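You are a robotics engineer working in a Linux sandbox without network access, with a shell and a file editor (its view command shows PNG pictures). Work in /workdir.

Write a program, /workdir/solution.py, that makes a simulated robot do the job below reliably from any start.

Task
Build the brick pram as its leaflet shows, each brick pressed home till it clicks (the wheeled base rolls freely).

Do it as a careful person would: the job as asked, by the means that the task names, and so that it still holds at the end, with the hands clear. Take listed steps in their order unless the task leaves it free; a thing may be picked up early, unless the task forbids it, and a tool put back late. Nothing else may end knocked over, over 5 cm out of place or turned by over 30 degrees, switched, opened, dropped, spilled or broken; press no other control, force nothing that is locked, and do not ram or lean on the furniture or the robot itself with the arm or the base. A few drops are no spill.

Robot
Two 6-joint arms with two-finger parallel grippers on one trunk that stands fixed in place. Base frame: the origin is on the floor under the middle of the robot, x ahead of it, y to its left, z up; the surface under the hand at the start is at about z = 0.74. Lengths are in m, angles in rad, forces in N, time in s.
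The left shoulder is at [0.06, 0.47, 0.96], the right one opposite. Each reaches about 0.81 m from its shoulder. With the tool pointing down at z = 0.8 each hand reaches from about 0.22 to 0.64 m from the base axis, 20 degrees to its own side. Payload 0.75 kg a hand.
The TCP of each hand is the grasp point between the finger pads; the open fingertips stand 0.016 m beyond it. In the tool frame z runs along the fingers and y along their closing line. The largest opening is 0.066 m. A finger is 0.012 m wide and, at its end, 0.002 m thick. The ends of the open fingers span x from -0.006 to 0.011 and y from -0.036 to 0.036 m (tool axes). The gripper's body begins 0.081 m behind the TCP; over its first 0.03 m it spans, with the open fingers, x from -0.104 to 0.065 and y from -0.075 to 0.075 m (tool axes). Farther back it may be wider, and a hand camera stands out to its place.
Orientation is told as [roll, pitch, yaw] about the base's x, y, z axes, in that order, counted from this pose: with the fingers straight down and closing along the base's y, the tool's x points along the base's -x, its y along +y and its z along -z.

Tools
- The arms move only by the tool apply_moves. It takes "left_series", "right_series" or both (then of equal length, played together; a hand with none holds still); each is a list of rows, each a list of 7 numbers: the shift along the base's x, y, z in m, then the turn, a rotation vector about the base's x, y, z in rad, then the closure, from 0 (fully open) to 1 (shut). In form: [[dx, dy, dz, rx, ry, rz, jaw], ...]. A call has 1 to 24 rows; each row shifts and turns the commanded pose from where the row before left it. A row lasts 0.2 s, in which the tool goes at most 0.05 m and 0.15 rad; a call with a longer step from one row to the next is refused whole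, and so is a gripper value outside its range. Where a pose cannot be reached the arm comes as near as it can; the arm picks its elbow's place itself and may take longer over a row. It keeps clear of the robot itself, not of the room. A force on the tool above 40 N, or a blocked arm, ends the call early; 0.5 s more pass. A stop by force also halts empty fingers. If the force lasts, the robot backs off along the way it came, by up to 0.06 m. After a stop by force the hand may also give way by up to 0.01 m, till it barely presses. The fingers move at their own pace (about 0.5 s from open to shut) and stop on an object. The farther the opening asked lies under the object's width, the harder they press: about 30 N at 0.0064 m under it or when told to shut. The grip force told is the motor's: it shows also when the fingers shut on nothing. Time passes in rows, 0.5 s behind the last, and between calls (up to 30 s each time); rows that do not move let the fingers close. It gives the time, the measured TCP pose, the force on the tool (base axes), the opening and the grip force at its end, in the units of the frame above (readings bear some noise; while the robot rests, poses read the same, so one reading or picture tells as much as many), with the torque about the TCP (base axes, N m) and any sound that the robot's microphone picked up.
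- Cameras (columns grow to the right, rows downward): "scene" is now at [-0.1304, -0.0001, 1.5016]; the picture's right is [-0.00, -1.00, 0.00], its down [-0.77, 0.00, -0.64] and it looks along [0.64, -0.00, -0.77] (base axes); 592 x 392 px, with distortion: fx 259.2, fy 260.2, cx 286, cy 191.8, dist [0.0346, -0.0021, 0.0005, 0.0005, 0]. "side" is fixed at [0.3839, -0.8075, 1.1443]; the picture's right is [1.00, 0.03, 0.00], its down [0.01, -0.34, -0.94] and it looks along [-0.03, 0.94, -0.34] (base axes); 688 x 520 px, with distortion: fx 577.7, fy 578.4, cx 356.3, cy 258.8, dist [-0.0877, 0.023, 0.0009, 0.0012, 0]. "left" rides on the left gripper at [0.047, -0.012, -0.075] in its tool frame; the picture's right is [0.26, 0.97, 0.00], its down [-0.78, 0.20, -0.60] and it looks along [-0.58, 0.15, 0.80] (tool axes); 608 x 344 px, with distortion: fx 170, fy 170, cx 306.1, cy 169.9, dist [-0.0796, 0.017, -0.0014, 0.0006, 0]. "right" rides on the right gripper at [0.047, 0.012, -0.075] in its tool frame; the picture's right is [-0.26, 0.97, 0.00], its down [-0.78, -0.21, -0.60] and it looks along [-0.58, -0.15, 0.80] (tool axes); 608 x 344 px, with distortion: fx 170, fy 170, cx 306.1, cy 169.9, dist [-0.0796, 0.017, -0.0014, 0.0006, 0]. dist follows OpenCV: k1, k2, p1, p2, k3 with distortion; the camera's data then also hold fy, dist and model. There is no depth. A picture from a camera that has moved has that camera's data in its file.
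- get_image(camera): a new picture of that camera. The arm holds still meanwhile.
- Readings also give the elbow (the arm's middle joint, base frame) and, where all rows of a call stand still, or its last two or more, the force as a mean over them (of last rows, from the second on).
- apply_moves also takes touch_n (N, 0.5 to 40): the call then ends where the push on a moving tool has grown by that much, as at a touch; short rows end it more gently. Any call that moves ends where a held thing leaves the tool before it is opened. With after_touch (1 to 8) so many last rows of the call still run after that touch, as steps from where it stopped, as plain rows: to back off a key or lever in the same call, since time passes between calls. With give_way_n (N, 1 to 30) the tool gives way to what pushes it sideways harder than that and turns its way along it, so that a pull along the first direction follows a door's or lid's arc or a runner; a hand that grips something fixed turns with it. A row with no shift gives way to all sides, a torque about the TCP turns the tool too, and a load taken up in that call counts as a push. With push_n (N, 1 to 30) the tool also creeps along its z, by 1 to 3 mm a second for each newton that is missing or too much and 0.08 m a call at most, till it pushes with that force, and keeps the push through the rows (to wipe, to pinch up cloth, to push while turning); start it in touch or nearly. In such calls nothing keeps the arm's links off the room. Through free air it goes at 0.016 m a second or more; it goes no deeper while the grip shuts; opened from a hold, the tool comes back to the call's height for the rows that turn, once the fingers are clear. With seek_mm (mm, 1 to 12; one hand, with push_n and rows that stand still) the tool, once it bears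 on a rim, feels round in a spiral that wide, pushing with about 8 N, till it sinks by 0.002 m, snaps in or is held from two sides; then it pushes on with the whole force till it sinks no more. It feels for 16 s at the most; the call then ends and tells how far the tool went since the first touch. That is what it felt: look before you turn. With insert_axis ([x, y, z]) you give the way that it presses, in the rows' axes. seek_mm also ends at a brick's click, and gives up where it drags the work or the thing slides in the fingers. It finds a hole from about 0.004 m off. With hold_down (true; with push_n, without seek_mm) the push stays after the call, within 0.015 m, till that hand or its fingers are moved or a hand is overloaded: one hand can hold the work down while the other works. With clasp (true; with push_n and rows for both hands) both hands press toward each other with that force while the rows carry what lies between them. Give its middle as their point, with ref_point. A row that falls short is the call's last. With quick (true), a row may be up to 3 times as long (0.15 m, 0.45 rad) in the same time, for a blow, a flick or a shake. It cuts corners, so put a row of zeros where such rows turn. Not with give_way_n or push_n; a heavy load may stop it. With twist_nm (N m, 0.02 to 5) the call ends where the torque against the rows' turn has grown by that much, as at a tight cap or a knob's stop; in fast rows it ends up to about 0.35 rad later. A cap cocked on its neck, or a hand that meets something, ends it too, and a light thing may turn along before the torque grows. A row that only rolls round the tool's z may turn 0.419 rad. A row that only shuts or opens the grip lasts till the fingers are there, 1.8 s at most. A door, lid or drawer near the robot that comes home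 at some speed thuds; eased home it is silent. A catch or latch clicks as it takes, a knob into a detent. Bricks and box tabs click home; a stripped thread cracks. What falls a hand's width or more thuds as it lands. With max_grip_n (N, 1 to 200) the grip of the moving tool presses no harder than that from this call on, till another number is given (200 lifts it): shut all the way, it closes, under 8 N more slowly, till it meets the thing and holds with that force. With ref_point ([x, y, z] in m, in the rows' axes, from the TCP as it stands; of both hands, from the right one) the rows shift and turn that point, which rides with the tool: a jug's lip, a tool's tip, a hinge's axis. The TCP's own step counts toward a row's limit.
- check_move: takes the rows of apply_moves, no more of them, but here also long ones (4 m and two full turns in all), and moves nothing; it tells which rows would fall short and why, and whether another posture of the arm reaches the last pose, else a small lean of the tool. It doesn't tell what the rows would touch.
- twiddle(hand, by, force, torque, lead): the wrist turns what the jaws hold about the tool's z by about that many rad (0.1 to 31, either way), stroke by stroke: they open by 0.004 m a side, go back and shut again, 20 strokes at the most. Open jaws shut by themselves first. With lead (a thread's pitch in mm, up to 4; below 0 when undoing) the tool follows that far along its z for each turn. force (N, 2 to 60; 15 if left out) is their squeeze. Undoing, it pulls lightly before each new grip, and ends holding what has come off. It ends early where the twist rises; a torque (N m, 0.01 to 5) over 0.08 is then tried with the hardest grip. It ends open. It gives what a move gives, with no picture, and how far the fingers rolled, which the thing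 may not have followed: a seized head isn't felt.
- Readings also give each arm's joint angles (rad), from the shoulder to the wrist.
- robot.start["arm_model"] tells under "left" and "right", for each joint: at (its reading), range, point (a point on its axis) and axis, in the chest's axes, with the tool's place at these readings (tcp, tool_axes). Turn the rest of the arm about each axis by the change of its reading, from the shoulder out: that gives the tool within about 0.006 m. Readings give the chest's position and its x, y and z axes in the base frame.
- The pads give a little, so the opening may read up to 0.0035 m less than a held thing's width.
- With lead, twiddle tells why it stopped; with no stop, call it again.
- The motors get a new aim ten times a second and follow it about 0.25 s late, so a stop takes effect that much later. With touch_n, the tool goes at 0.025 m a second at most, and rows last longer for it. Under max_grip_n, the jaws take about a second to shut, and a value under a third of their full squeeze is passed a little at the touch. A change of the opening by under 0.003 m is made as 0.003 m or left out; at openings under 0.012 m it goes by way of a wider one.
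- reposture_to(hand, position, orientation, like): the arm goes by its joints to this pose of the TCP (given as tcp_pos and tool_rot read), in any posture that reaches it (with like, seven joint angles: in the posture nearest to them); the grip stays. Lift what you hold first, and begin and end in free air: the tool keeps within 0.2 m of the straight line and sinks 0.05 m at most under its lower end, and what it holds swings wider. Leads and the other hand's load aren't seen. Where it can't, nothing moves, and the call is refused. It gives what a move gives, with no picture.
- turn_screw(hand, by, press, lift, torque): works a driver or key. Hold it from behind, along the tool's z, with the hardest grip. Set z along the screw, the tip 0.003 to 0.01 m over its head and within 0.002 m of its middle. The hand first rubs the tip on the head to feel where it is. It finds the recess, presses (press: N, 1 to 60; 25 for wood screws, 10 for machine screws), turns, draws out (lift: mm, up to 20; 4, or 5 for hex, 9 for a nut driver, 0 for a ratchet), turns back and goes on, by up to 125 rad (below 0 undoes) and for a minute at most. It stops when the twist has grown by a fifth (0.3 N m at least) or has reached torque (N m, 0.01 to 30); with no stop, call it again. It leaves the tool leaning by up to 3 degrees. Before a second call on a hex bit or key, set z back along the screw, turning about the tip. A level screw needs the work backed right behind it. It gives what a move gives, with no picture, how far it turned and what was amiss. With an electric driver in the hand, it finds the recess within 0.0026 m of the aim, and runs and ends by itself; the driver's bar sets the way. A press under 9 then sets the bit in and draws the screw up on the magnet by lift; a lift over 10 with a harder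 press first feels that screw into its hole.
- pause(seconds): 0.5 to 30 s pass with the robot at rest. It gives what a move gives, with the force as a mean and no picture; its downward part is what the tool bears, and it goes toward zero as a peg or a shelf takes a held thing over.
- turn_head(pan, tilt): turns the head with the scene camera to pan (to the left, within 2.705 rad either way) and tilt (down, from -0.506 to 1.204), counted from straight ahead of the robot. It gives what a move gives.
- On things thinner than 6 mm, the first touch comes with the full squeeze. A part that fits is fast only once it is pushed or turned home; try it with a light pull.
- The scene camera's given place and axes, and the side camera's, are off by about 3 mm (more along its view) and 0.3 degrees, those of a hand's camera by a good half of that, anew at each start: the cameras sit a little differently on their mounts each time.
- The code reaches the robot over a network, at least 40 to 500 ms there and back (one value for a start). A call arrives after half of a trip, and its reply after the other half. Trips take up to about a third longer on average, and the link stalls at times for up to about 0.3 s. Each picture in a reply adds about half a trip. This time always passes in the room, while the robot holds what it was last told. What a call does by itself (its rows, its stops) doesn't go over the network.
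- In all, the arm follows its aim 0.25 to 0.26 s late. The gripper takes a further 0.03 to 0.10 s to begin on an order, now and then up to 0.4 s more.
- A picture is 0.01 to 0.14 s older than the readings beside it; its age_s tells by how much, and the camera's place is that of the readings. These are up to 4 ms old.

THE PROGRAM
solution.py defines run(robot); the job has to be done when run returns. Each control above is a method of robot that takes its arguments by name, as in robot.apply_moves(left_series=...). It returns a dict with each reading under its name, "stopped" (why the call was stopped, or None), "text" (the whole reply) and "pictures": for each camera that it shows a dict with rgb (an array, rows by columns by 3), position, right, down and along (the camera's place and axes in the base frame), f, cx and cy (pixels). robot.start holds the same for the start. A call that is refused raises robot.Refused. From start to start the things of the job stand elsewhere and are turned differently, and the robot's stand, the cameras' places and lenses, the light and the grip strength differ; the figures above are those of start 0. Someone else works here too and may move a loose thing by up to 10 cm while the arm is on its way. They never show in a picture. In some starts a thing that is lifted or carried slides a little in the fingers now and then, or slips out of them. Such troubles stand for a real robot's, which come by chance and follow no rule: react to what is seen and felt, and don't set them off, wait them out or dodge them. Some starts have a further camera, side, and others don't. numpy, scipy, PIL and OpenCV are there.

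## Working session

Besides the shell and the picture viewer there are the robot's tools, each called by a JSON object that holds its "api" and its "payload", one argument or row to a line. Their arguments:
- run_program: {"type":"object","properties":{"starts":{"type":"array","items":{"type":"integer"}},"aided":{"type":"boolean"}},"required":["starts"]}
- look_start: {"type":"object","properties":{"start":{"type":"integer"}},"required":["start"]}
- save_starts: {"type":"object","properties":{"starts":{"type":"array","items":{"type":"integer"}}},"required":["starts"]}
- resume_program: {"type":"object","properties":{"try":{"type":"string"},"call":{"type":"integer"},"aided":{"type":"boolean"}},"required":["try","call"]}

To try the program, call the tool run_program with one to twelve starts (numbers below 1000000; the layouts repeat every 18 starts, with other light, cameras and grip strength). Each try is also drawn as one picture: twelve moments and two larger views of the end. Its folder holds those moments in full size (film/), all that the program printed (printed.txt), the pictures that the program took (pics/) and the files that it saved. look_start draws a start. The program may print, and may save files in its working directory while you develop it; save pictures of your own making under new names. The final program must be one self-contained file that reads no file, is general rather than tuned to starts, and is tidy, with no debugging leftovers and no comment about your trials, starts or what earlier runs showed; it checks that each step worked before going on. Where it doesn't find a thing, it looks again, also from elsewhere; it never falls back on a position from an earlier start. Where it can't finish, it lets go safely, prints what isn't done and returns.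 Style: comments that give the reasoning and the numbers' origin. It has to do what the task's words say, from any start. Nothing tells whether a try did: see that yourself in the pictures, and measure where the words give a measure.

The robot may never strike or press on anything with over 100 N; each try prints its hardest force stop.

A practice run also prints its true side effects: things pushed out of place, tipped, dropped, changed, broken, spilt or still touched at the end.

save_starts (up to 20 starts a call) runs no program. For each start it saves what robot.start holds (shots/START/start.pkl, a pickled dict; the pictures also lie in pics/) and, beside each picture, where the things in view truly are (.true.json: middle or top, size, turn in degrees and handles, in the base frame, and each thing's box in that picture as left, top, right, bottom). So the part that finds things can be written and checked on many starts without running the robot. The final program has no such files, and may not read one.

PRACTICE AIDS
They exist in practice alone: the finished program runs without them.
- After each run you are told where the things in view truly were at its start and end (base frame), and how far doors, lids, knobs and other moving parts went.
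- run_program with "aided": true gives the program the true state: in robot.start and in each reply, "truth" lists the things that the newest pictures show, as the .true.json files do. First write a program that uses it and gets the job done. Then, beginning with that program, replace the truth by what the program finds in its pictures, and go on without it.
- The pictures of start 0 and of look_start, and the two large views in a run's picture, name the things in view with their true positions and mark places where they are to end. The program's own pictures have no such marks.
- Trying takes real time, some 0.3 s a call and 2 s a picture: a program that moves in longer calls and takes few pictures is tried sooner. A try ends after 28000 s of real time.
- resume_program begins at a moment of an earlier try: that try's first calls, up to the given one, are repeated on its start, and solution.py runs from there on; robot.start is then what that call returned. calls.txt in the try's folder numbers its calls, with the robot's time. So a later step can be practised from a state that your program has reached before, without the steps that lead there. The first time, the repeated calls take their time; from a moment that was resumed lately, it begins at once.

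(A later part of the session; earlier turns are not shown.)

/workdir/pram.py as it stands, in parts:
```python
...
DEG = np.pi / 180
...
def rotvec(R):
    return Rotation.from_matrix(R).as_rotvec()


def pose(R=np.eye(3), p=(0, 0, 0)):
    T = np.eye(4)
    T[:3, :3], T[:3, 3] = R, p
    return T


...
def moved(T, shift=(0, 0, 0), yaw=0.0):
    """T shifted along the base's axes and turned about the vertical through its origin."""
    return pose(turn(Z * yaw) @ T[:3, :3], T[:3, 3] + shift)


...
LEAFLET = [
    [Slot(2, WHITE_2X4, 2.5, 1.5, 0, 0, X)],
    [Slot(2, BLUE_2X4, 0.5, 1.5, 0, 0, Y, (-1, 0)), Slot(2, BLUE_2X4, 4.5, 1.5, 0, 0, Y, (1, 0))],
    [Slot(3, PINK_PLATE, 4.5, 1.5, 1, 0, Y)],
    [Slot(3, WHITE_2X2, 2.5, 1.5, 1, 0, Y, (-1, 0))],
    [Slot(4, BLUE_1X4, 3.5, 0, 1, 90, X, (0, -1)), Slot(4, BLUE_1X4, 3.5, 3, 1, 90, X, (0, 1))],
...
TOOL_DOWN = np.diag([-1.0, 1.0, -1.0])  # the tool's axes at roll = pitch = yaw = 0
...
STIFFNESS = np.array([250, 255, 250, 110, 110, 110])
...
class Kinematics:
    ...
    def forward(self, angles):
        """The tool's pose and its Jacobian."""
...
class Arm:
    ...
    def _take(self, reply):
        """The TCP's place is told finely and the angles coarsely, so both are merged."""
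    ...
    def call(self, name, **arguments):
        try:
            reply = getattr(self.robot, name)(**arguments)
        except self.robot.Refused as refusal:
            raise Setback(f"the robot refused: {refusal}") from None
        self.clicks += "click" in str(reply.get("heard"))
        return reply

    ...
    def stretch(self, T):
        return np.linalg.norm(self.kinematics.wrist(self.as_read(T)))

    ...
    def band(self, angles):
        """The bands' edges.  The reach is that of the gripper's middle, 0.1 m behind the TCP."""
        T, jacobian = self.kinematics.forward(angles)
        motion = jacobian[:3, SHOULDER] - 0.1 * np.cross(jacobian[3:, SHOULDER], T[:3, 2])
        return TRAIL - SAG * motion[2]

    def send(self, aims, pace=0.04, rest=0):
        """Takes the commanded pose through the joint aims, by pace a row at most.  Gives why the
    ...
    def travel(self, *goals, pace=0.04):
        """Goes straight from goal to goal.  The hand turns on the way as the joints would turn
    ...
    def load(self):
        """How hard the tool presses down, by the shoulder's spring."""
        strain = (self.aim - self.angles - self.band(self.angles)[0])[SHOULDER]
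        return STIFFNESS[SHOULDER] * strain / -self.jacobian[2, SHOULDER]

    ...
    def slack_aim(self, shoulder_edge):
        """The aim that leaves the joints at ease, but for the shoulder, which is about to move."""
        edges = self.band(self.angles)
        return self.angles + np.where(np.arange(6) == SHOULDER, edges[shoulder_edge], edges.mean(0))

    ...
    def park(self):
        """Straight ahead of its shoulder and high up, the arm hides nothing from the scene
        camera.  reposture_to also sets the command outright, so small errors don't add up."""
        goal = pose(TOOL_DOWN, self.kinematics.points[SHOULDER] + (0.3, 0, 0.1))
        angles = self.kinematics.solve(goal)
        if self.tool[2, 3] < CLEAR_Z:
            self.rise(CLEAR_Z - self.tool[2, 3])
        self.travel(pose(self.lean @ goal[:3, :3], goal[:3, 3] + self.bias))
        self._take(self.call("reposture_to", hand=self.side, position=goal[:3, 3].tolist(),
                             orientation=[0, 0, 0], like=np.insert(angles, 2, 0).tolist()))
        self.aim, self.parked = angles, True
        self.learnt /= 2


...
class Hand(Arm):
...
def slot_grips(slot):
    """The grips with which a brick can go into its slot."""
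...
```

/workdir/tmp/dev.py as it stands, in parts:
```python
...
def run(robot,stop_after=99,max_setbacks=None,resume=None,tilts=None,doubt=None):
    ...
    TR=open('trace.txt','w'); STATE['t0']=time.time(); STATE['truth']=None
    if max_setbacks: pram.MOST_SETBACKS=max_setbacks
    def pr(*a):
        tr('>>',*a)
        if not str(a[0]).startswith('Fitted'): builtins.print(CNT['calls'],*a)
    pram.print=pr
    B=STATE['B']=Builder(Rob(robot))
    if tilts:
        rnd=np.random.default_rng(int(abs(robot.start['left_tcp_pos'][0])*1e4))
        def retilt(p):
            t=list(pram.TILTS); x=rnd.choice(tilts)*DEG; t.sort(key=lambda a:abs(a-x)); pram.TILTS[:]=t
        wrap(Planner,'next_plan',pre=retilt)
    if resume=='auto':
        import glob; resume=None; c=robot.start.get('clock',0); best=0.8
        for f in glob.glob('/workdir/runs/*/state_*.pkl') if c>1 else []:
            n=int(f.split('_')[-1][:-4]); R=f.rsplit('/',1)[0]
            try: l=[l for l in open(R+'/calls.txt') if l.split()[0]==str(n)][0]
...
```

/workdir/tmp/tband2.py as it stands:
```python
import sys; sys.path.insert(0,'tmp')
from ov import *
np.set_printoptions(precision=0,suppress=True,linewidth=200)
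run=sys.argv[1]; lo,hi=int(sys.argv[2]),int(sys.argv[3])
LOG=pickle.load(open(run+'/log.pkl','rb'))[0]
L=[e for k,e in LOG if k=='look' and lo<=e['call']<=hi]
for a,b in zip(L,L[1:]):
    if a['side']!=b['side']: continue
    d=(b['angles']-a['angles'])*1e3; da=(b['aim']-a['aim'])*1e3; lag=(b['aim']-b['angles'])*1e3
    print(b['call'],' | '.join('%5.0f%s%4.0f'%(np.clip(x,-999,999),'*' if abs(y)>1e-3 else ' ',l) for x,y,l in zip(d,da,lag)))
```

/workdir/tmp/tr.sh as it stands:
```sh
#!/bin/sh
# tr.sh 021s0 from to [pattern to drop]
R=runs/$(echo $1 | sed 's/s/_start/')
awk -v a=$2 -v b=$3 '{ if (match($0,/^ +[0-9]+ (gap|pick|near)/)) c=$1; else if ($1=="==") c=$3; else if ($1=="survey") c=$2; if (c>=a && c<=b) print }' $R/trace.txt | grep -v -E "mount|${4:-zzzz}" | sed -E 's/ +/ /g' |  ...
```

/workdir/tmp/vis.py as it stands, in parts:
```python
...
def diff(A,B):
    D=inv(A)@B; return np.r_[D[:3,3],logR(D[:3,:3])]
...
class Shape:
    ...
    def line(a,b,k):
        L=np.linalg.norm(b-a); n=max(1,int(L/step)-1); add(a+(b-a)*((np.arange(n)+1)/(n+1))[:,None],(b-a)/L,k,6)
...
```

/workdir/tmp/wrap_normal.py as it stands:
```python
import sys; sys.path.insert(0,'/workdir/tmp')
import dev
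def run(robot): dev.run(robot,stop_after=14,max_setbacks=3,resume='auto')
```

```bash
cd /workdir && sh tmp/tr.sh 030s0 1770 1791 xxx | grep step | cut -c12-; python3 tmp/tband2.py runs/030_start0 1776 1790; echo; python3 tmp/tband2.py runs/030_start0 1820 1851;  echo; python3 tmp/tband2.py runs/030_start0 1392 1406
```

```text
3.7/ -7.2 -10.8/-13.6 . 17.6/ 14.2
.0/ 9.0 3.6/ 7.1 . 3.9/ 5.3
8.5/ -4.5 -5.4/ -8.0 . -2.8/ -3.5
.7/ -1.1 5.2/ -0.1 . . 
8/ -5.3 -4.2/ -7.4 -2.9/ -3.6 . 3.6/ 8.9
/ 6.1 6.4/ 7.2 -1.5/ -1.6 . . 
0/ -5.6 . 2.6/ 3.4 . . 
4.2/ -4.6 . . -8.4/ -2.1
/ 0.0 3.5/ 12.1 3.9/ 11.0 . 3.2/ -0.6
/ 1.4 -10.4/ -7.7 -7.4/-11.5 . -3.6/ -4.4
1778     1    0 |     1   -8 |    -1*   1 |    -0*   8 |    -0    2 |     0   -3
1780     0    0 |    -5* -47 |    -7* -16 |    -4*  -1 |     3   -1 |     9*   1
1782     0   -0 |     6*  -8 |     7*  -2 |    -2*  -1 |    -3    1 |    -2    3
1784    -0    0 |    -6* -47 |     5   -7 |     3*   3 |    -1    3 |    -0    3
1786     1   -0 |    -2  -45 |    -5* -16 |    -4    8 |    -2    5 |    -2*  -9
1788     0   -0 |     0*  -3 |    12* -10 |    11*  -3 |     0    5 |    -1*   7
1790     0   -1 |     1*  -4 |    -8* -19 |   -12*   3 |     2    3 |    -4*  -5

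1822    -2*  -3 |    18* -10 |    -3*   6 |    10*   8 |    -3*  -6 |    -9*  -8
1824    -1   -2 |    -0* -53 |     5*  -1 |    -3*  -1 |    -4   -2 |     5*   1
1826    -0   -2 |    -2* -50 |    -0*   3 |     0*   8 |     1   -3 |    -1*  -5
1828     0   -2 |    -2  -48 |     5*  -0 |     3*   8 |    -3    0 |    -2*  -5
1830    -1*   1 |     5*  -1 |    -1*  -5 |     4*  -4 |     3*  -3 |    -7*   8
1833    -0*   0 |    -5* -47 |     2*  -7 |    -2*   2 |    -1*   0 |    -4*   5
1835    -0    1 |    -2  -45 |     7*  -5 |    16*  -0 |     0    0 |     2*   4
1837    -0    1 |     2*  -4 |    -4* -20 |    -5*  -4 |    -4    4 |    -3*   9
1839    -0    1 |     2   -7 |     3*  -4 |     1   -5 |    -0    4 |     0*   7
1841     0    1 |   -10* -45 |     4   -8 |     4*   1 |     3    1 |     4*   4
1843     0    1 |     0*  -0 |     5  -13 |     2*   2 |     0    0 |   -15*   6
1845     0    1 |     0*  -1 |     1* -23 |     0    1 |    -1    2 |     2*  14
1847    -0    1 |     4*  -4 |    -7* -17 |     1    0 |    -0    2 |     5*  14
1849     0    1 |     2   -6 |     4*  -4 |    -1*   4 |     1    0 |    12    2
1851    -0    1 |    -5* -45 |    -1* -20 |     1    3 |    -2    2 |   -11*  -1

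1395    -2*  -3 |    20*  -8 |   -13* -12 |     3*   6 |     8*   1 |    -1*  -8
1397    -1   -2 |     1   -9 |    -3   -9 |   -14*  -0 |     2   -2 |    -5*  -2
1399    -2   -0 |     1  -10 |    -1   -8 |    16*   1 |    -1   -1 |   -13*   7
1401    -0   -0 |     0  -10 |    13*  -7 |     2   -1 |    -8    7 |    -7*   5
1403    -1    0 |    -2* -53 |    -3* -15 |     0   -1 |     7   -1 |     9*   5
1405    -0    1 |    -2  -51 |    -4* -13 |    -0*   5 |    -0   -0 |     0*  -7
```

```bash
cd /workdir && cat > tmp/tnoise.py <<'E'
"""per fit: posture and how badly uncommanded joints wander, step errors"""
import sys,pickle,glob,numpy as np
np.set_printoptions(precision=2,suppress=True,linewidth=200)
for a in sys.argv[1:]:
  for R in sorted(glob.glob('runs/'+(a.replace('s','_start') if 's' in a else a+'_*'))):
    LOG=pickle.load(open(R+'/log.pkl','rb'))[0]
    regs={e['call'] for k,e in LOG if k=='reg' and e['phase']=='fit'}
    name={e['call']:e['slot'][0] for k,e in LOG if k=='gap'}
    L=[e for k,e in LOG if k=='look']; groups=[]; last=-99
    for p,q in zip(L,L[1:]):
        if q['call']-p['call']==2 and p['call'] in regs and q['call'] in regs and np.abs(q['angles']-p['angles']).max()<0.03 and q['call'] in name:
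            key=(name[q['call']],q['side'])
            if not groups or groups[-1][0]!=key or q['call']-last>60: groups.append((key,q['call'],q['angles'],[]))
            last=q['call']; d=(q['angles']-p['angles'])*1e3; idle=np.abs(q['aim']-p['aim'])<1e-7
            groups[-1][3].append((np.where(idle,d,np.nan),(q['aim']-q['angles'])*1e3))
    for key,c,ang,rows in groups:
        if len(rows)<8: continue
        D=np.array([r[0] for r in rows]); 
        with np.errstate(all='ignore'):
            import warnings; warnings.simplefilter('ignore')
            print(R[5:8]+R[-2:],c,key[0][:10],key[1][0],len(rows),'q',ang[1:5],'idle rms',np.sqrt(np.nanmean(D**2,0)).round(1))
E
python3 tmp/tnoise.py 028 030
```

```text
028t0 136 blue 2x4 l 17 q [ 0.71  1.29 -0.32  0.99] idle rms [0.6 2.5 1.3 2.5 5.3 1.8]
028t0 230 blue 2x4 r 19 q [ 0.72  1.34 -0.31  1.05] idle rms [1.3 1.6 4.5 2.8 5.3 5.7]
028t0 398 pink 2x2 p l 10 q [ 0.77  1.18 -0.3   1.06] idle rms [0.9 1.8 2.8 3.1 4.4 2.5]
028t0 466 white 2x2 l 20 q [ 0.69  1.36 -0.37  0.92] idle rms [ 0.5  1.1  1.4  5.6  3.3 10.5]
028t0 562 blue 1x4 r 10 q [0.57 1.48 0.38 0.86] idle rms [0.8 2.3 4.  0.3 3.2 nan]
028t0 667 blue 1x4 r 51 q [0.74 1.24 0.32 0.89] idle rms [0.5 1.5 4.1 3.3 3.9 3.5]
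028t0 983 blue 1x4 r 15 q [0.8  1.09 0.37 0.96] idle rms [0.9 2.8 6.3 3.2 5.9 5. ]
028t0 1160 red 2x4 l 11 q [ 0.73  1.21 -0.28  1.01] idle rms [0.2 2.3 3.5 5.6 3.2 1.6]
028t0 1294 red slope r 18 q [ 0.73  1.08 -0.26  1.22] idle rms [1.  2.6 5.4 3.1 3.6 1.3]
028t0 1385 yellow rou r 8 q [0.78 1.1  0.3  1.05] idle rms [0.3 1.9 3.2 2.6 2.5 nan]
028t0 1449 yellow rou l 30 q [0.79 1.19 0.72 0.92] idle rms [0.4 1.8 4.7 5.6 3.3 nan]
028t1 424 blue 1x4 r 8 q [0.63 1.45 0.35 0.8 ] idle rms [0.6 2.9 4.3 0.1 1.3 0.9]
028t1 712 red slope r 11 q [ 0.64  1.28 -0.32  1.08] idle rms [0.2 0.6 1.  2.8 1.3 3.2]
028t1 890 yellow rou r 15 q [0.57 1.47 0.23 0.82] idle rms [0.4 1.  1.8 1.6 2.6 nan]
028t4 118 blue 2x4 l 16 q [ 0.81  1.21 -0.4   0.95] idle rms [0.4 0.8 4.  3.4 3.5 0.3]
028t4 445 blue 1x4 r 53 q [0.58 1.48 0.28 0.85] idle rms [0.4 2.5 3.9 3.4 3.8 5.1]
028t4 799 blue 1x4 r 39 q [0.84 1.07 0.21 1.03] idle rms [0.8 1.  4.3 3.  4.8 4.3]
028t4 1080 blue 1x4 r 10 q [0.75 1.22 0.39 0.89] idle rms [0.7 0.9 0.8 1.5 4.  2.8]
028t4 1318 yellow rou r 12 q [0.7  1.26 0.27 0.98] idle rms [0.6 0.8 0.9 3.5 4.  5. ]
030t0 1395 yellow rou r 54 q [0.72 1.24 0.4  0.89] idle rms [0.6 1.9 3.1 2.3 4.4 6.1]
030t0 1766 yellow 1x4 l 12 q [0.71 1.19 0.54 0.95] idle rms [0.5 1.6 5.5 4.2 1.6 4.2]
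030t0 1822 black 1x4  l 12 q [0.71 1.17 0.53 0.99] idle rms [ 0.3  2.3  4.5  0.8  2.3 11.9]
```

```bash
cd /workdir && cat > solution.py <<'E'
import sys,pickle; sys.path.insert(0,'/workdir')
from pram import *
def run(robot):
    h=Hand(robot,'left'); r=Hand(robot,'right'); r.park(); h.park()
    LOG=[]; f=h.call; last={}
    def call_(name,**k):
        x=f(name,**k); last.update(x); return x
    h.call=call_
    def rec(tag):
        LOG.append(dict(tag=tag,aim=h.aim.copy(),q=h.angles.copy(),J=h.jacobian.copy(),F=np.array(last['left_ft_force']),M=np.array(last['left_moment']),raw=np.array(last['left_joint angles']),tcp=np.array(last['left_tcp_pos']),rot=np.array(last['left_tool_rot']),clock=last['clock'],text=last['text'] if len(LOG)%40==0 else ''))
    g=slot_grips(LEAFLET[-2][0]); 
    Ts=[pose(p=(0.41,0.02,0.87))@x.tool for x in g if abs(x.tilt-20*DEG)<0.01]
    T=min(Ts,key=h.stretch); print('stretch',h.stretch(T))
    h.travel(moved(T,Z*0.04),T); q0=h.angles.copy(); print(q0.round(2))
    rnd=np.random.default_rng(1)
    def target():
        m=rnd.random(6)<0.45
        if not m.any(): m[rnd.integers(6)]=True
        d=np.where(m,q0+rnd.normal(size=6)*0.006-h.angles,0); d=np.where(np.abs(d)<0.001,0,d)
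        goal=h.angles+d; edge=np.where(d>0,*h.band(goal))
        return np.where(d==0,h.aim,goal+edge)
    def rest(s=0.6): h._take(h.call('pause',seconds=s))
    def repo(aim):
        P=h.kinematics.forward(aim)[0]
        rpy=Rotation.from_matrix(P[:3,:3]@TOOL_DOWN.T).as_euler('xyz')
        h._take(h.call('reposture_to',hand='left',position=P[:3,3].tolist(),orientation=rpy.tolist(),like=np.insert(aim,2,0).tolist())); h.aim=aim.copy()
    for i in range(110):
        h.send([target()],pace=0.012); rec('A'); rest(); rec('Ap')
    pickle.dump(LOG,open('exp.pkl','wb'))
    for i in range(90):
        try: repo(target())
        except Setback as e: print(e); break
        rec('B'); rest(); rec('Bp')
    pickle.dump(LOG,open('exp.pkl','wb'))
    print(last['text'][-300:])
    h.park()
E
```

```text
(no output)
```

{"api": "run_program", "payload": {
  "starts": [0]
}}

```text
start 0: the program ran to its end; ended at 571 s after 408 calls; force stops 0; side effects: none; picture: runs/032_start0/film.png
truly, at the start (base frame, m): dark grey wheeled base middle [0.416, 0.023, 0.767], turned 2.0 degrees; blue two-by-four brick middle [0.403, -0.299, 0.761], turned 98.0 degrees; white two-by-four brick middle [0.327, 0.243, 0.761], turned 92.0 degrees; blue two-by-four brick middle [0.391, 0.215, 0.761], turned 94.0 degrees; white two-by-two brick middle [0.389, 0.363, 0.761], turned 95.0 degrees; pink two-by-two building plate middle [0.394, 0.296, 0.754], turned 87.0 degrees; blue one-by-four brick middle [0.423, -0.217, 0.761], turned 138.0 degrees; blue one-by-four brick middle [0.279, -0.152, 0.761], turned 92.0 degrees; red two-by-four brick middle [0.406, -0.145, 0.761], turned 93.0 degrees; red two-by-four brick middle [0.326, 0.342, 0.761], turned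 93.0 degrees; red two-by-four sloped brick middle [0.338, -0.15, 0.761], turned 3.0 degrees; yellow round brick middle [0.269, 0.369, 0.761], turned -90.0 degrees; yellow round brick middle [0.276, -0.222, 0.761], turned 115.0 degrees; yellow one-by-four brick middle [0.27, 0.192, 0.761], turned 92.0 degrees; black one-by-four building plate middle [0.269, 0.293, 0.754], turned -90.0 degrees; toy wheel middle [0.381, 0.063, 0.763], turned to 0.0 degrees (shut 0.0, open 360.0)
truly, at the end (base frame, m): dark grey wheeled base middle [0.416, 0.023, 0.767], turned 2.0 degrees; blue two-by-four brick middle [0.403, -0.299, 0.761], turned 98.0 degrees; white two-by-four brick middle [0.327, 0.243, 0.761], turned 92.0 degrees; blue two-by-four brick middle [0.391, 0.215, 0.761], turned 94.0 degrees; white two-by-two brick middle [0.389, 0.363, 0.761], turned 95.0 degrees; pink two-by-two building plate middle [0.394, 0.296, 0.754], turned 87.0 degrees; blue one-by-four brick middle [0.423, -0.217, 0.761], turned 138.0 degrees; blue one-by-four brick middle [0.279, -0.152, 0.761], turned 92.0 degrees; red two-by-four brick middle [0.406, -0.145, 0.761], turned 93.0 degrees; red two-by-four brick middle [0.326, 0.342, 0.761], turned 93.0 degrees; red two-by-four sloped brick middle [0.338, -0.15, 0.761], turned 3.0 degrees; yellow round brick middle [0.269, 0.369, 0.761], turned -90.0 degrees; yellow round brick middle [0.276, -0.222, 0.761], turned 115.0 degrees; yellow one-by-four brick middle [0.27, 0.192, 0.761], turned 92.0 degrees; black one-by-four building plate middle [0.269, 0.293, 0.754], turned -90.0 degrees
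truly, parts that move: toy wheel turns from 0 (shut) to 360 (open) degrees: 0 at the start, 0 to 0 on the way, 0 at the end
stretch 0.5267275123951874
[0.82 0.63 1.24 0.28 1.03 2.28]
, -0.02, 0.02]
right_width: 0.0659
right_gripper_force: 0.0
right_joint angles: [0.002, -0.187, 0.0, 1.792, -0.002, 1.55, -0.002]
right_elbow: [0.0631, -0.47, 1.2661]
chest position: [0.0001, 0.0003, 0.96]
chest axes: [[1.0, 0.0, 0.0], [0.0, 1.0, 0.0], [0.0, 0.0, 1.0]]
head pan, tilt: [-0.002, 0.88]
```

```bash
cd /workdir && cp tmp/wrap_normal.py solution.py && cat > tmp/x.py <<'E'
import sys,pickle,numpy as np
sys.path.insert(0,'.')
from pram import *
np.set_printoptions(precision=1,suppress=True,linewidth=220)
L=pickle.load(open('runs/032_start0/exp.pkl','rb')); print(len(L))
for tag in 'AB':
    P=[e for e in L if e['tag']==tag+'p']; Q=[e for e in L if e['tag']==tag]
    lag=np.array([e['aim']-e['q'] for e in P])*1e3
    tau=np.array([e['J'].T@np.r_[e['F'],e['M']] for e in P])
    print(tag,len(P),'dt',np.median(np.diff([e['clock'] for e in P])))
    for j in range(6):
        A=np.c_[lag[:,j],np.ones(len(P))]; c=np.linalg.lstsq(A,tau[:,j],rcond=None)[0]
        print('  j',j,'K %.0f c %.2f'%(c[0]*1e3,c[1]),'lag sd %.1f'%lag[:,j].std(),'res Nm %.3f'%(tau[:,j]-A@c).std(),'corr %.2f'%np.corrcoef(lag[:,j],tau[:,j])[0,1])
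    d=np.diff([e['q'] for e in P],axis=0)*1e3; idle=np.abs(np.diff([e['aim'] for e in P],axis=0))<1e-9
    print('  idle rms',np.sqrt(np.nanmean(np.where(idle,d,np.nan)**2,0)))
    print('  creep in pause',np.sqrt(np.mean([(a['q']-b['q'])**2 for a,b in zip(P,Q)],0))*1e3)
    for i in range(20,34):
        print('   ',' | '.join('%5.1f%s%4.0f%5.0f'%(d[i-1,j],' ' if idle[i-1,j] else '*',lag[i,j],-tau[i,j]/STIFFNESS[j]*1e3) for j in range(6)))
E
python3 tmp/x.py
```

```text
400
A 110 dt 2.799999999999983
  j 0 K -31 c 0.02 lag sd 2.1 res Nm 0.324 corr -0.19
  j 1 K -17 c -0.22 lag sd 18.1 res Nm 0.485 corr -0.54
  j 2 K -90 c -0.75 lag sd 5.2 res Nm 0.817 corr -0.50
  j 3 K -10 c -0.00 lag sd 2.6 res Nm 0.099 corr -0.27
  j 4 K -2 c 0.04 lag sd 3.7 res Nm 0.695 corr -0.01
  j 5 K -0 c -0.00 lag sd 3.6 res Nm 0.023 corr -0.04
  idle rms [0.9 2.1 3.3 2.5 3.2 3.4]
  creep in pause [0.4 1.2 1.4 1.3 1.5 1. ]
      0.2   -0    1 |  -4.8  -39    2 |  26.9* -14    8 |   1.8*   6   -1 | -16.1*   7   12 |  -1.6    4    0
      5.9*   2   -1 |  17.7*  -7   -3 | -23.2* -13   -6 |   4.5    1    2 |  18.0*   1   -8 |   1.4    2    0
     -0.2    3    0 |   0.9   -8    3 |  15.2*  -7    1 | -17.0*  -2   -1 |  10.2*   6    0 |   5.5*   7   -0
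      0.4    2    4 | -11.1* -46   -1 |   0.0   -7    1 |  -2.5    1    2 | -13.4*  -7    3 |   5.4    1    0
      4.2*   2    1 |  -0.6  -46   -3 |  -2.5   -5   -0 |  -0.6    1    1 |  -0.5   -6    2 |   3.5   -2   -0
     -4.8*  -3    1 |  -2.5  -43   -0 |   0.9   -6    4 |   0.1    1    0 |  -4.9   -2    7 |   4.6*   3    0
     -1.8   -1    0 |  -2.0  -41   -7 | -24.3* -11   -5 |  28.6*   3    2 |   0.1   -2   -2 |  -9.1*  -4    0
     -2.6*  -3    0 |  12.2*  -1    2 |  34.1* -11    1 |   2.3    1    0 |  -5.1    3   -1 |  -8.6*   0    0
     -3.0*  -3   -1 |   3.5   -4   -0 | -25.7* -17   -5 | -21.1*   3    1 |   0.5    3   -8 |   0.1    0    0
     -1.2   -2    1 | -11.3* -41   -1 |  21.1*  -8    4 |   2.2    1   -0 |  10.3*   5    9 |   0.6   -0    0
      0.1   -2   -2 |  -1.6  -40   -4 | -11.3* -14   -3 |  -0.8    2   -1 |  -1.5*  -6   -2 |  -0.1   -0   -0
     13.9*  -0    1 |  -1.2  -39   -1 |  -1.0  -13    3 |  -1.7    4    0 |  -8.9*   1    5 |   3.6   -4    0
     -4.4*  -2   -2 |   5.8*  -6   -1 |  -1.0  -12   -4 |   4.3   -1   -1 |   3.4*   6   -6 |  -3.9    0    0
      0.4   -2    2 |   0.7   -7   -0 |   0.5  -13   -1 |  17.6*   4    2 |  -1.3    8   -2 |  16.2*   2   -0
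B 90 dt 2.6999999999999886
  j 0 K -3 c -0.05 lag sd 2.1 res Nm 0.319 corr -0.02
  j 1 K -22 c -0.45 lag sd 18.1 res Nm 0.512 corr -0.62
  j 2 K -130 c -0.91 lag sd 4.2 res Nm 0.716 corr -0.61
  j 3 K -2 c -0.01 lag sd 2.9 res Nm 0.097 corr -0.05
  j 4 K -24 c -0.07 lag sd 3.8 res Nm 0.654 corr -0.14
  j 5 K -1 c 0.00 lag sd 2.9 res Nm 0.025 corr -0.10
  idle rms [0.8 2.1 3.  2.7 4.2 2.9]
  creep in pause [0.6 1.5 1.7 1.1 1.9 1.4]
     -0.8   -2    0 |  -3.7  -44   -0 |   6.2   -4    4 |  18.7*  -1   -0 | -21.1*  -3    7 |  -4.3    5    0
      5.8*   1   -1 |  -2.1  -42   -6 | -14.4* -14   -3 |  -5.0    4    0 |  -3.9    1   -1 |   7.2*  -2    0
      0.4    1    1 |  14.0*  -5    2 |  -6.7   -7   -0 | -18.2*  -1    0 |   1.5   -1   -3 |  -3.6    2   -0
     -2.6*  -2   -1 |   3.2*  -7    2 |   0.4   -8   -0 |   9.3*   3    0 |  -0.1   -1   -3 |   0.2*   6    1
      7.9*   2   -2 |   1.0   -8   -1 |  -0.4   -7   -4 |   0.7    2   -0 |  -0.1   -1   -6 |   6.0    0    0
     -4.0*  -2   -1 | -13.4* -46   -3 |  -0.4   -7    1 |  -0.8    3   -0 |  -0.2   -0    4 |   0.9   -1    0
     -0.2   -2    1 |  10.7*  -5    6 |   0.2   -7    3 |   7.9*   0   -0 |  -1.6    1    0 |  -3.6    3    0
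      0.3*   4   -0 |   2.5   -8    0 |   0.1   -7   -2 | -12.1*  -9   -0 |  -0.1    1   -3 |  -0.3    3   -0
      2.2    2    1 |  -6.2* -46   -3 |   0.8   -8    1 |   3.4*   7    1 |  30.4*  -1    4 |   0.3*  -6    0
      0.3    2    2 |  -6.0* -45   -2 |  -0.1   -8    2 |  -6.7*   0    1 | -18.6*  -2    5 |  -1.7   -4   -0
      6.9*   3    3 |  -1.7  -44    1 |  11.5*   0    5 |  17.1*   3    1 |  -0.9   -1    9 |  -4.9    1    0
      0.0    3   -0 |  17.4*  -7   -0 | -11.7* -13   -4 | -10.1*  -2    0 |  10.2*   3   -8 |  13.7*   4    0
      0.3    2    1 | -26.2* -47   -3 |  -8.9*  -8   -1 |  -2.4    1    1 |   6.0   -3    2 | -16.3*  -1   -0
      0.9    1    2 |  -2.3  -45   -2 |  24.2*   0    4 |  -3.0    4    0 |  -0.2   -3    9 |   2.0   -3   -0
```

```bash
cd /workdir && cat > tmp/x.py <<'E'
import sys,pickle,numpy as np,cv2
L=pickle.load(open('runs/032_start0/exp.pkl','rb'))
P=[e for e in L if e['tag'][1:]=='p']; Q=[e for e in L if len(e['tag'])==1]
a=np.array([e['aim'] for e in P])*1e3; p=np.array([e['q'] for e in P])*1e3; q=np.array([e['q'] for e in Q])*1e3
im=np.full((3*250,6*250,3),255,np.uint8)
def plot(r,j,x,y,xr,yr,col=(0,0,200)):
    ox,oy=j*250,r*250
    cv2.rectangle(im,(ox,oy),(ox+249,oy+249),(0,0,0)); cv2.line(im,(ox,oy+125),(ox+249,oy+125),(180,180,180))
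    for t in range(int(xr[0])//5*5,int(xr[1]),5):
        u=int(ox+(t-xr[0])/(xr[1]-xr[0])*250); cv2.line(im,(u,oy+121),(u,oy+129),(0,0,0) if t else (255,0,0))
    for u,v in zip(x,y): cv2.circle(im,(int(ox+np.clip((u-xr[0])/(xr[1]-xr[0]),0,1)*250),int(oy+125-np.clip(v/yr,-1,1)*124)),2,col,-1)
XR=[(-10,10),(-55,5),(-25,10),(-15,15),(-15,15),(-15,15)]
for j in range(6):
    idle=np.abs(np.diff(a[:,j]))<1e-6
    plot(0,j,(a-p)[:-1,j][idle],np.diff(p[:,j])[idle],XR[j],12)      # idle drift over a whole step vs lag before
    plot(1,j,(a-q)[:,j],(p-q)[:,j],XR[j],12)                          # creep in pause vs lag
    x=(a[1:,j]-p[:-1,j])[~idle]; y=(q[1:,j]-p[:-1,j])[~idle]; c=np.mean(XR[j])
    plot(2,j,x,y,(c-40,c+40) if j!=1 else (-75,25),30)                # motion vs initial lag
cv2.imwrite('tmp/a.png',im)
E
rm -f tmp/a.png; python3 tmp/x.py
```

```text
(no output)
```

View /workdir/tmp/a.png

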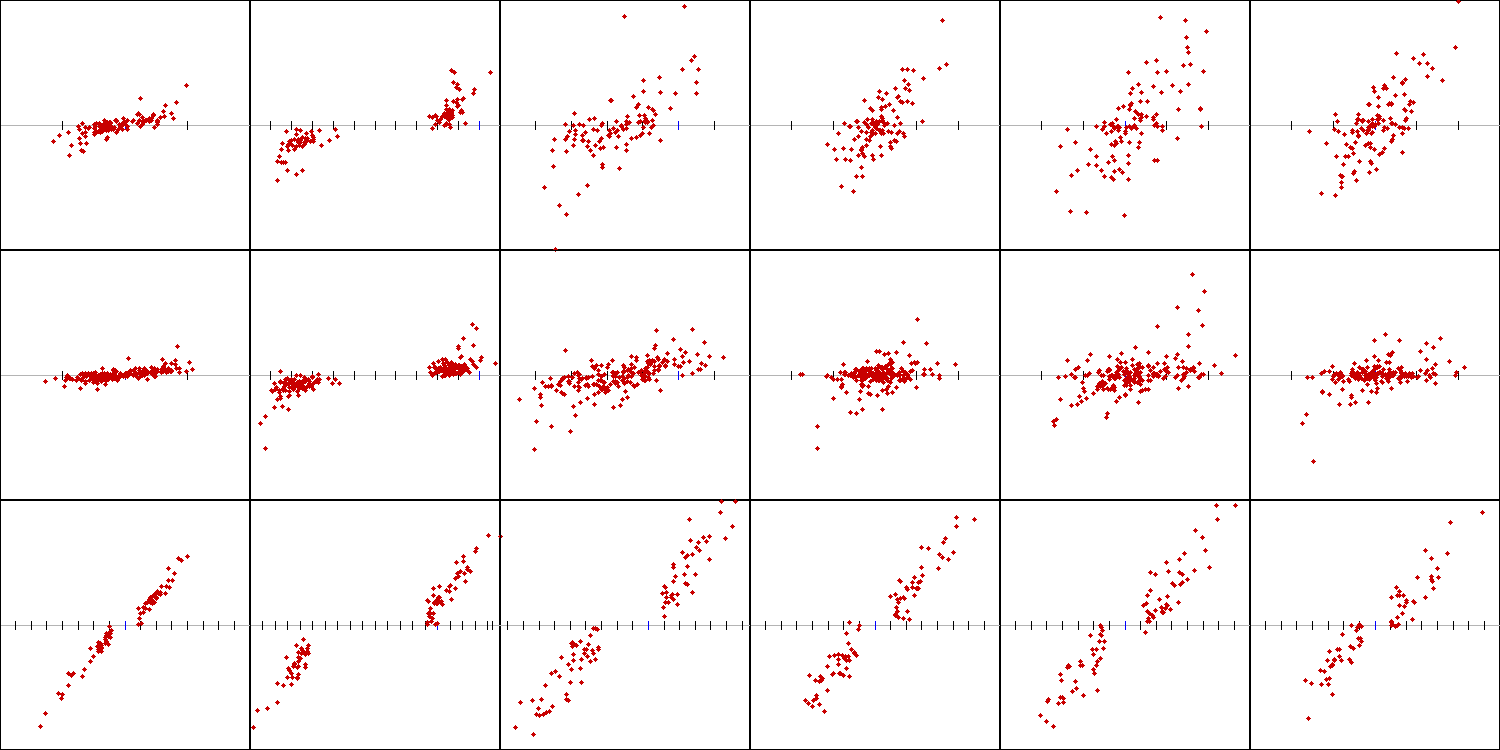

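```bash
cd /workdir && cat > tmp/x.py <<'E'
import sys,pickle,numpy as np
np.set_printoptions(precision=2,suppress=True,linewidth=220)
L=pickle.load(open('runs/032_start0/exp.pkl','rb'))
P=[e for e in L if e['tag'][1:]=='p']; Q=[e for e in L if len(e['tag'])==1]
a=np.array([e['aim'] for e in P])*1e3; p=np.array([e['q'] for e in P])*1e3; q=np.array([e['q'] for e in Q])*1e3
da=np.diff(a,axis=0); d=q[1:]-p[:-1]; lag=(a-p)[:-1]; B=np.arange(len(da))>=109
for j in range(6):
    m=np.abs(da[:,j])<1e-6
    X1=np.c_[lag[m,j],np.ones(m.sum())]; c1=np.linalg.lstsq(X1,d[m,j],rcond=None)[0]; r1=d[m,j]-X1@c1
    X=np.c_[X1,np.delete(d[m],j,1)]; c=np.linalg.lstsq(X,d[m,j],rcond=None)[0]; r=d[m,j]-X@c
    size=np.linalg.norm(da[m],axis=1); s=size<np.percentile(size,33)
    print(j,'slope',c1,'sd %.1f'%r1.std(),'-> %.1f'%r.std(),c[2:],'small/large %.1f %.1f'%(r1[s].std(),r1[~s].std()),'A/B %.1f %.1f'%(r1[~B[m]].std(),r1[B[m]].std()))
# lag after the move for commanded joints, and correlation of the residuals between joints
res=np.zeros_like(d)
for j in range(6):
    for sg in (-1,0,1):
        m=np.sign(np.where(np.abs(da[:,j])<1e-6,0,(a[1:,j]-p[:-1,j])-np.mean(lag[:,j])))==sg
        y=(a-q)[1:,j][m]; x=(a[1:,j]-p[:-1,j])[m]; c=np.polyfit(x,y,1); res[m,j]=y-np.polyval(c,x)
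        if sg: print(j,sg,'lag %.1f sd %.1f'%(y.mean(),y.std()),end='; ')
print(); print(np.corrcoef(res.T))
print('autocorr',[np.corrcoef(res[1:,j],res[:-1,j])[0,1].round(2) for j in range(6)])
J=P[0]['J']; print(J[:3]); print('tcp sd of residual',(res@J[:3].T).std(0))
raw=np.array([e['raw'][[0,1,3,4,5,6]] for e in P])*1e3; print('raw-merged',(raw-p).std(0))
E
python3 tmp/x.py
```

```text
0 slope [0.24 0.09] sd 0.5 -> 0.5 [-0.   -0.   -0.   -0.    0.01] small/large 0.4 0.6 A/B 0.6 0.4
1 slope [0.06 1.59] sd 1.1 -> 1.0 [ 0.02 -0.03 -0.01 -0.01  0.01] small/large 1.0 1.1 A/B 1.1 1.1
2 slope [0.35 2.89] sd 2.3 -> 2.2 [-0.01  0.1   0.04 -0.01  0.  ] small/large 1.5 2.6 A/B 2.6 1.8
3 slope [ 0.64 -0.22] sd 1.7 -> 1.6 [-0.04  0.06  0.01  0.01 -0.06] small/large 1.6 1.8 A/B 1.8 1.6
4 slope [ 0.6  -0.45] sd 2.7 -> 2.4 [-0.04 -0.1  -0.08  0.02  0.  ] small/large 2.8 2.6 A/B 2.5 2.7
5 slope [ 0.71 -0.11] sd 2.2 -> 2.1 [ 0.11 -0.03  0.01 -0.07  0.01] small/large 2.7 2.0 A/B 2.4 2.0
0 -1 lag -3.0 sd 1.2; 0 1 lag 2.9 sd 1.2; 1 -1 lag -47.0 sd 2.3; 1 1 lag -4.4 sd 2.8; 2 -1 lag -14.4 sd 3.8; 2 1 lag -1.7 sd 3.9; 3 -1 lag -2.2 sd 3.1; 3 1 lag 3.0 sd 3.0; 4 -1 lag -3.3 sd 3.6; 4 1 lag 5.4 sd 3.9; 5 -1 lag -3.5 sd 2.9; 5 1 lag 4.6 sd 3.4; 
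[[ 1.   -0.05  0.05 -0.43 -0.06  0.48]
 [-0.05  1.   -0.46 -0.07  0.43  0.11]
 [ 0.05 -0.46  1.    0.1  -0.58 -0.1 ]
 [-0.43 -0.07  0.1   1.   -0.11 -0.48]
 [-0.06  0.43 -0.58 -0.11  1.    0.12]
 [ 0.48  0.11 -0.1  -0.48  0.12  1.  ]]
autocorr [np.float64(-0.02), np.float64(-0.1), np.float64(0.09), np.float64(-0.08), np.float64(-0.07), np.float64(-0.05)]
[[-0.44 -0.05 -0.19 -0.11 -0.15 -0.  ]
 [-0.35  0.05  0.21 -0.12  0.12  0.  ]
 [-0.   -0.56 -0.33  0.04 -0.04 -0.  ]]
tcp sd of residual [0.61 0.58 0.99]
raw-merged [0.58 0.58 0.58 0.4  0.48 0.4 ]
```

```bash
cd /workdir && cat > solution.py <<'E'
import sys,pickle; sys.path.insert(0,'/workdir')
from pram import *
def run(robot):
    h=Hand(robot,'left'); r=Hand(robot,'right'); r.park(); h.park()
    LOG=[]
    g=slot_grips(LEAFLET[-2][0]); 
    Ts=[pose(p=(0.41,0.02,0.87))@x.tool for x in g if abs(x.tilt-20*DEG)<0.01]
    T=min(Ts,key=h.stretch)
    h.travel(moved(T,Z*0.04),T); h.send([h.slack_aim(0)*0.5+h.slack_aim(1)*0.5]); a0=h.aim.copy()
    def go(parts):
        rows=[]; P=h.kinematics.forward(h.aim)[0]
        sg=-1 if h.aim[0]>a0[0] else 1
        for mm in parts:
            h.aim=h.aim+sg*mm*1e-3/0.56*np.eye(6)[0]; G=h.kinematics.forward(h.aim)[0]
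            rows.append([*(G[:3,3]-P[:3,3]).tolist(),*rotvec(G[:3,:3]@P[:3,:3].T).tolist(),0.0] if mm else [0]*7); P=G
        h._take(h.call('apply_moves',left_series=rows))
    TYPES={'zero':[0],'zero5':[0]*5,'0.02':[0.02],'0.3':[0.3],'2':[2],'10':[10],'10+0':[10,0,0,0],'10+tiny':[10,0.02,0.02],'10x1':[1]*10,'10x.1':[0.1]*10}
    for name,parts in TYPES.items():
        for i in range(26):
            go(parts); LOG.append(dict(tag=name,aim=h.aim.copy(),q=h.angles.copy(),J=h.jacobian.copy()))
    pickle.dump(LOG,open('exp.pkl','wb'))
    h.park()
E
cat > tmp/x.py <<'E'
import sys,pickle,glob,numpy as np
np.set_printoptions(precision=2,suppress=True,linewidth=220)
L=pickle.load(open(sorted(glob.glob('runs/*/exp.pkl'))[-1],'rb'))
for tag in dict.fromkeys(e['tag'] for e in L):
    E=[e for e in L if e['tag']==tag][3:]; q=np.array([e['q'] for e in E])*1e3; a=np.array([e['aim'] for e in E])*1e3
    d=np.diff(q,axis=0); d[:,0]=0; c=d@E[0]['J'].T
    print('%-8s'%tag,'dq rms',np.sqrt((d**2).mean(0))[1:],'lag',(a-q).mean(0).round(0)[1:],'sd',(a-q).std(0)[1:].round(1),'cart',np.sqrt((c**2).mean(0)))
E
```

```text
(no output)
```

{"api": "run_program", "payload": {
  "starts": [0]
}}

```text
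start 0: the program ran to its end; ended at 455 s after 269 calls; force stops 0; side effects: none; picture: runs/033_start0/film.png
truly, at the start (base frame, m): dark grey wheeled base middle [0.416, 0.023, 0.767], turned 2.0 degrees; blue two-by-four brick middle [0.403, -0.299, 0.761], turned 98.0 degrees; white two-by-four brick middle [0.327, 0.243, 0.761], turned 92.0 degrees; blue two-by-four brick middle [0.391, 0.215, 0.761], turned 94.0 degrees; white two-by-two brick middle [0.389, 0.363, 0.761], turned 95.0 degrees; pink two-by-two building plate middle [0.394, 0.296, 0.754], turned 87.0 degrees; blue one-by-four brick middle [0.423, -0.217, 0.761], turned 138.0 degrees; blue one-by-four brick middle [0.279, -0.152, 0.761], turned 92.0 degrees; red two-by-four brick middle [0.406, -0.145, 0.761], turned 93.0 degrees; red two-by-four brick middle [0.326, 0.342, 0.761], turned 93.0 degrees; red two-by-four sloped brick middle [0.338, -0.15, 0.761], turned 3.0 degrees; yellow round brick middle [0.269, 0.369, 0.761], turned -90.0 degrees; yellow round brick middle [0.276, -0.222, 0.761], turned 115.0 degrees; yellow one-by-four brick middle [0.27, 0.192, 0.761], turned 92.0 degrees; black one-by-four building plate middle [0.269, 0.293, 0.754], turned -90.0 degrees; toy wheel middle [0.381, 0.063, 0.763], turned to 0.0 degrees (shut 0.0, open 360.0)
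truly, at the end (base frame, m): dark grey wheeled base middle [0.416, 0.023, 0.767], turned 2.0 degrees; blue two-by-four brick middle [0.403, -0.299, 0.761], turned 98.0 degrees; white two-by-four brick middle [0.327, 0.243, 0.761], turned 92.0 degrees; blue two-by-four brick middle [0.391, 0.215, 0.761], turned 94.0 degrees; white two-by-two brick middle [0.389, 0.363, 0.761], turned 95.0 degrees; pink two-by-two building plate middle [0.394, 0.296, 0.754], turned 87.0 degrees; blue one-by-four brick middle [0.423, -0.217, 0.761], turned 138.0 degrees; blue one-by-four brick middle [0.279, -0.152, 0.761], turned 92.0 degrees; red two-by-four brick middle [0.406, -0.145, 0.761], turned 93.0 degrees; red two-by-four brick middle [0.326, 0.342, 0.761], turned 93.0 degrees; red two-by-four sloped brick middle [0.338, -0.15, 0.761], turned 3.0 degrees; yellow round brick middle [0.269, 0.369, 0.761], turned -90.0 degrees; yellow round brick middle [0.276, -0.222, 0.761], turned 115.0 degrees; yellow one-by-four brick middle [0.27, 0.192, 0.761], turned 92.0 degrees; black one-by-four building plate middle [0.269, 0.293, 0.754], turned -90.0 degrees
truly, parts that move: toy wheel turns from 0 (shut) to 360 (open) degrees: 0 at the start, 0 to 0 on the way, 0 at the end
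```

```bash
cd /workdir && cp tmp/wrap_normal.py solution.py; python3 tmp/x.py
```

```text
zero     dq rms [0.28 0.3  0.18 0.23 0.21] lag [-24. -17.   1.   7.   2.] sd [1.5 0.9 0.4 0.6 0.2] cart [0.05 0.05 0.1  0.16 0.26 0.22]
zero5    dq rms [0.24 0.23 0.12 0.25 0.19] lag [-18. -18.   1.   8.   2.] sd [1.  0.3 0.2 0.3 0.2] cart [0.07 0.05 0.1  0.18 0.26 0.21]
0.02     dq rms [0.1  0.13 0.12 0.18 0.12] lag [-16. -18.   1.   8.   3.] sd [0.4 0.3 0.2 0.4 0.2] cart [0.02 0.02 0.06 0.13 0.09 0.14]
0.3      dq rms [0.32 0.75 0.25 0.7  0.26] lag [-16. -10.   2.   3.   2.] sd [0.6 3.5 0.6 2.4 0.3] cart [0.09 0.09 0.19 0.34 0.34 0.28]
2        dq rms [0.25 0.39 0.22 0.55 0.38] lag [-18.  -8.   3.   4.   1.] sd [0.2 1.4 0.2 0.7 1.1] cart [0.08 0.05 0.13 0.24 0.41 0.37]
10       dq rms [0.48 1.24 3.57 4.18 5.33] lag [-18.  -9.   4.   2.  -1.] sd [0.5 2.2 2.1 3.1 2.9] cart [0.67 0.63 0.33 3.43 2.77 4.2 ]
10+0     dq rms [0.31 2.31 3.22 3.71 4.54] lag [-20.  -6.   3.   1.  -0.] sd [0.3 2.3 2.2 3.2 2.5] cart [0.51 0.51 0.63 2.41 2.08 3.75]
10+tiny  dq rms [0.58 2.1  2.91 3.08 2.59] lag [-21.  -6.   3.   0.  -0.] sd [0.4 3.9 2.4 3.  2.1] cart [0.5  0.63 0.67 3.12 1.94 2.18]
10x1     dq rms [0.31 1.55 2.1  2.09 3.64] lag [-21.  -7.   1.  -1.   1.] sd [0.3 1.5 1.9 2.  2.6] cart [0.42 0.3  0.4  1.29 1.86 3.12]
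10x.1    dq rms [0.25 0.53 0.3  0.51 0.25] lag [-23.  -1.   1.  -6.  -1.] sd [0.7 0.7 0.2 0.7 0.3] cart [0.11 0.09 0.2  0.43 0.5  0.28]
```

```bash
cd /workdir && cat > tmp/x.py <<'E'
import sys,pickle,glob,numpy as np,cv2
L=pickle.load(open(sorted(glob.glob('runs/*/exp.pkl'))[-1],'rb'))
q=np.array([e['q'] for e in L])*1e3; a=np.array([e['aim'] for e in L])*1e3; n=len(L); W=1500
im=np.full((6*130,W,3),255,np.uint8)
for j in range(6):
    y=(q-a)[:,j]; y=y-np.median(y)
    pts=np.c_[np.arange(n)*W/n+3,j*130+65-y*6].astype(np.int32)
    cv2.line(im,(0,j*130+65),(W,j*130+65),(200,200,200)); cv2.polylines(im,[pts],False,(200,0,0))
    for p in pts: cv2.circle(im,tuple(p),2,(0,0,200),-1)
for i,e in enumerate(L):
    if i==0 or e['tag']!=L[i-1]['tag']: cv2.line(im,(int(i*W/n),0),(int(i*W/n),780),(0,0,0)); cv2.putText(im,e['tag'],(int(i*W/n)+3,15),0,0.5,(0,0,0))
cv2.imwrite('tmp/a.png',im)
E
rm -f tmp/a.png; python3 tmp/x.py
```

```text
(no output)
```

View /workdir/tmp/a.png

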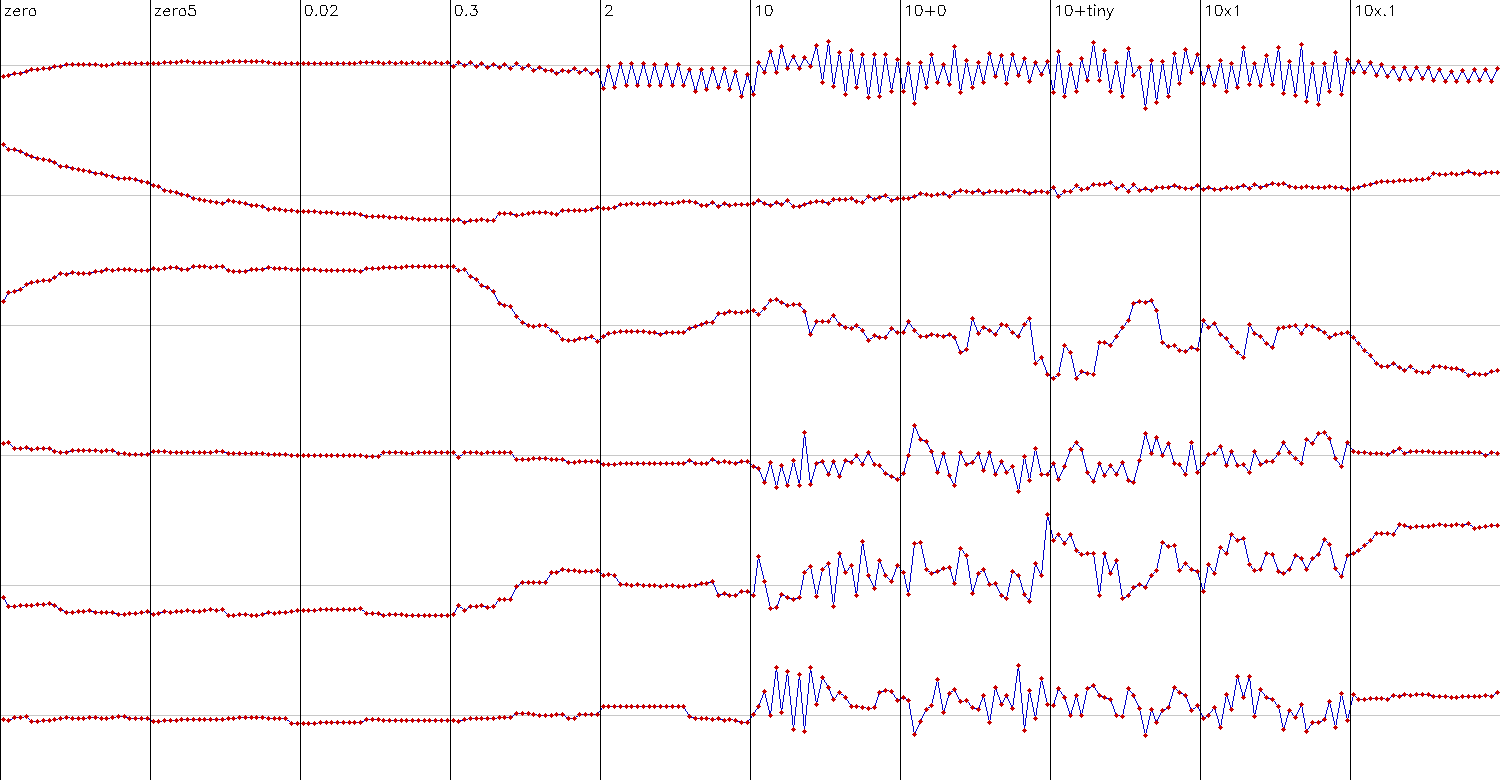

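```bash
cd /workdir && cat > solution.py <<'E'
import sys,pickle; sys.path.insert(0,'/workdir')
from pram import *
def run(robot):
    h=Hand(robot,'left'); r=Hand(robot,'right'); r.park(); h.park()
    LOG=[]
    g=slot_grips(LEAFLET[-2][0]); 
    Ts=[pose(p=(0.41,0.02,0.87))@x.tool for x in g if abs(x.tilt-20*DEG)<0.01]
    T=min(Ts,key=h.stretch)
    h.travel(moved(T,Z*0.04),T); h.send([h.slack_aim(0)*0.5+h.slack_aim(1)*0.5]); a0=h.aim.copy()
    def go(j,mm,tag):
        h.send([h.aim+mm*1e-3/0.56*np.eye(6)[j]]); LOG.append(dict(tag=tag,aim=h.aim.copy(),q=h.angles.copy(),J=h.jacobian.copy()))
    for mm,n,reps in ((1,12,6),(2,6,10),(3,4,12),(4,3,14),(6,2,16)):
        for i in range(reps):
            for k in range(n): go(0,mm*(-1)**i,'%d'%mm)
    for k in range(6): go(1,2,'sh2')
    for i in range(4):
        for k in range(16): go(1,-2*(-1)**i,'sh2')
    pickle.dump(LOG,open('exp.pkl','wb'))
    h.park()
E
sed -i 's/y=y-np.median(y)/y=(y-np.median(y))*(0.35 if j==1 else 1)/' tmp/x.py
```

```text
(no output)
```

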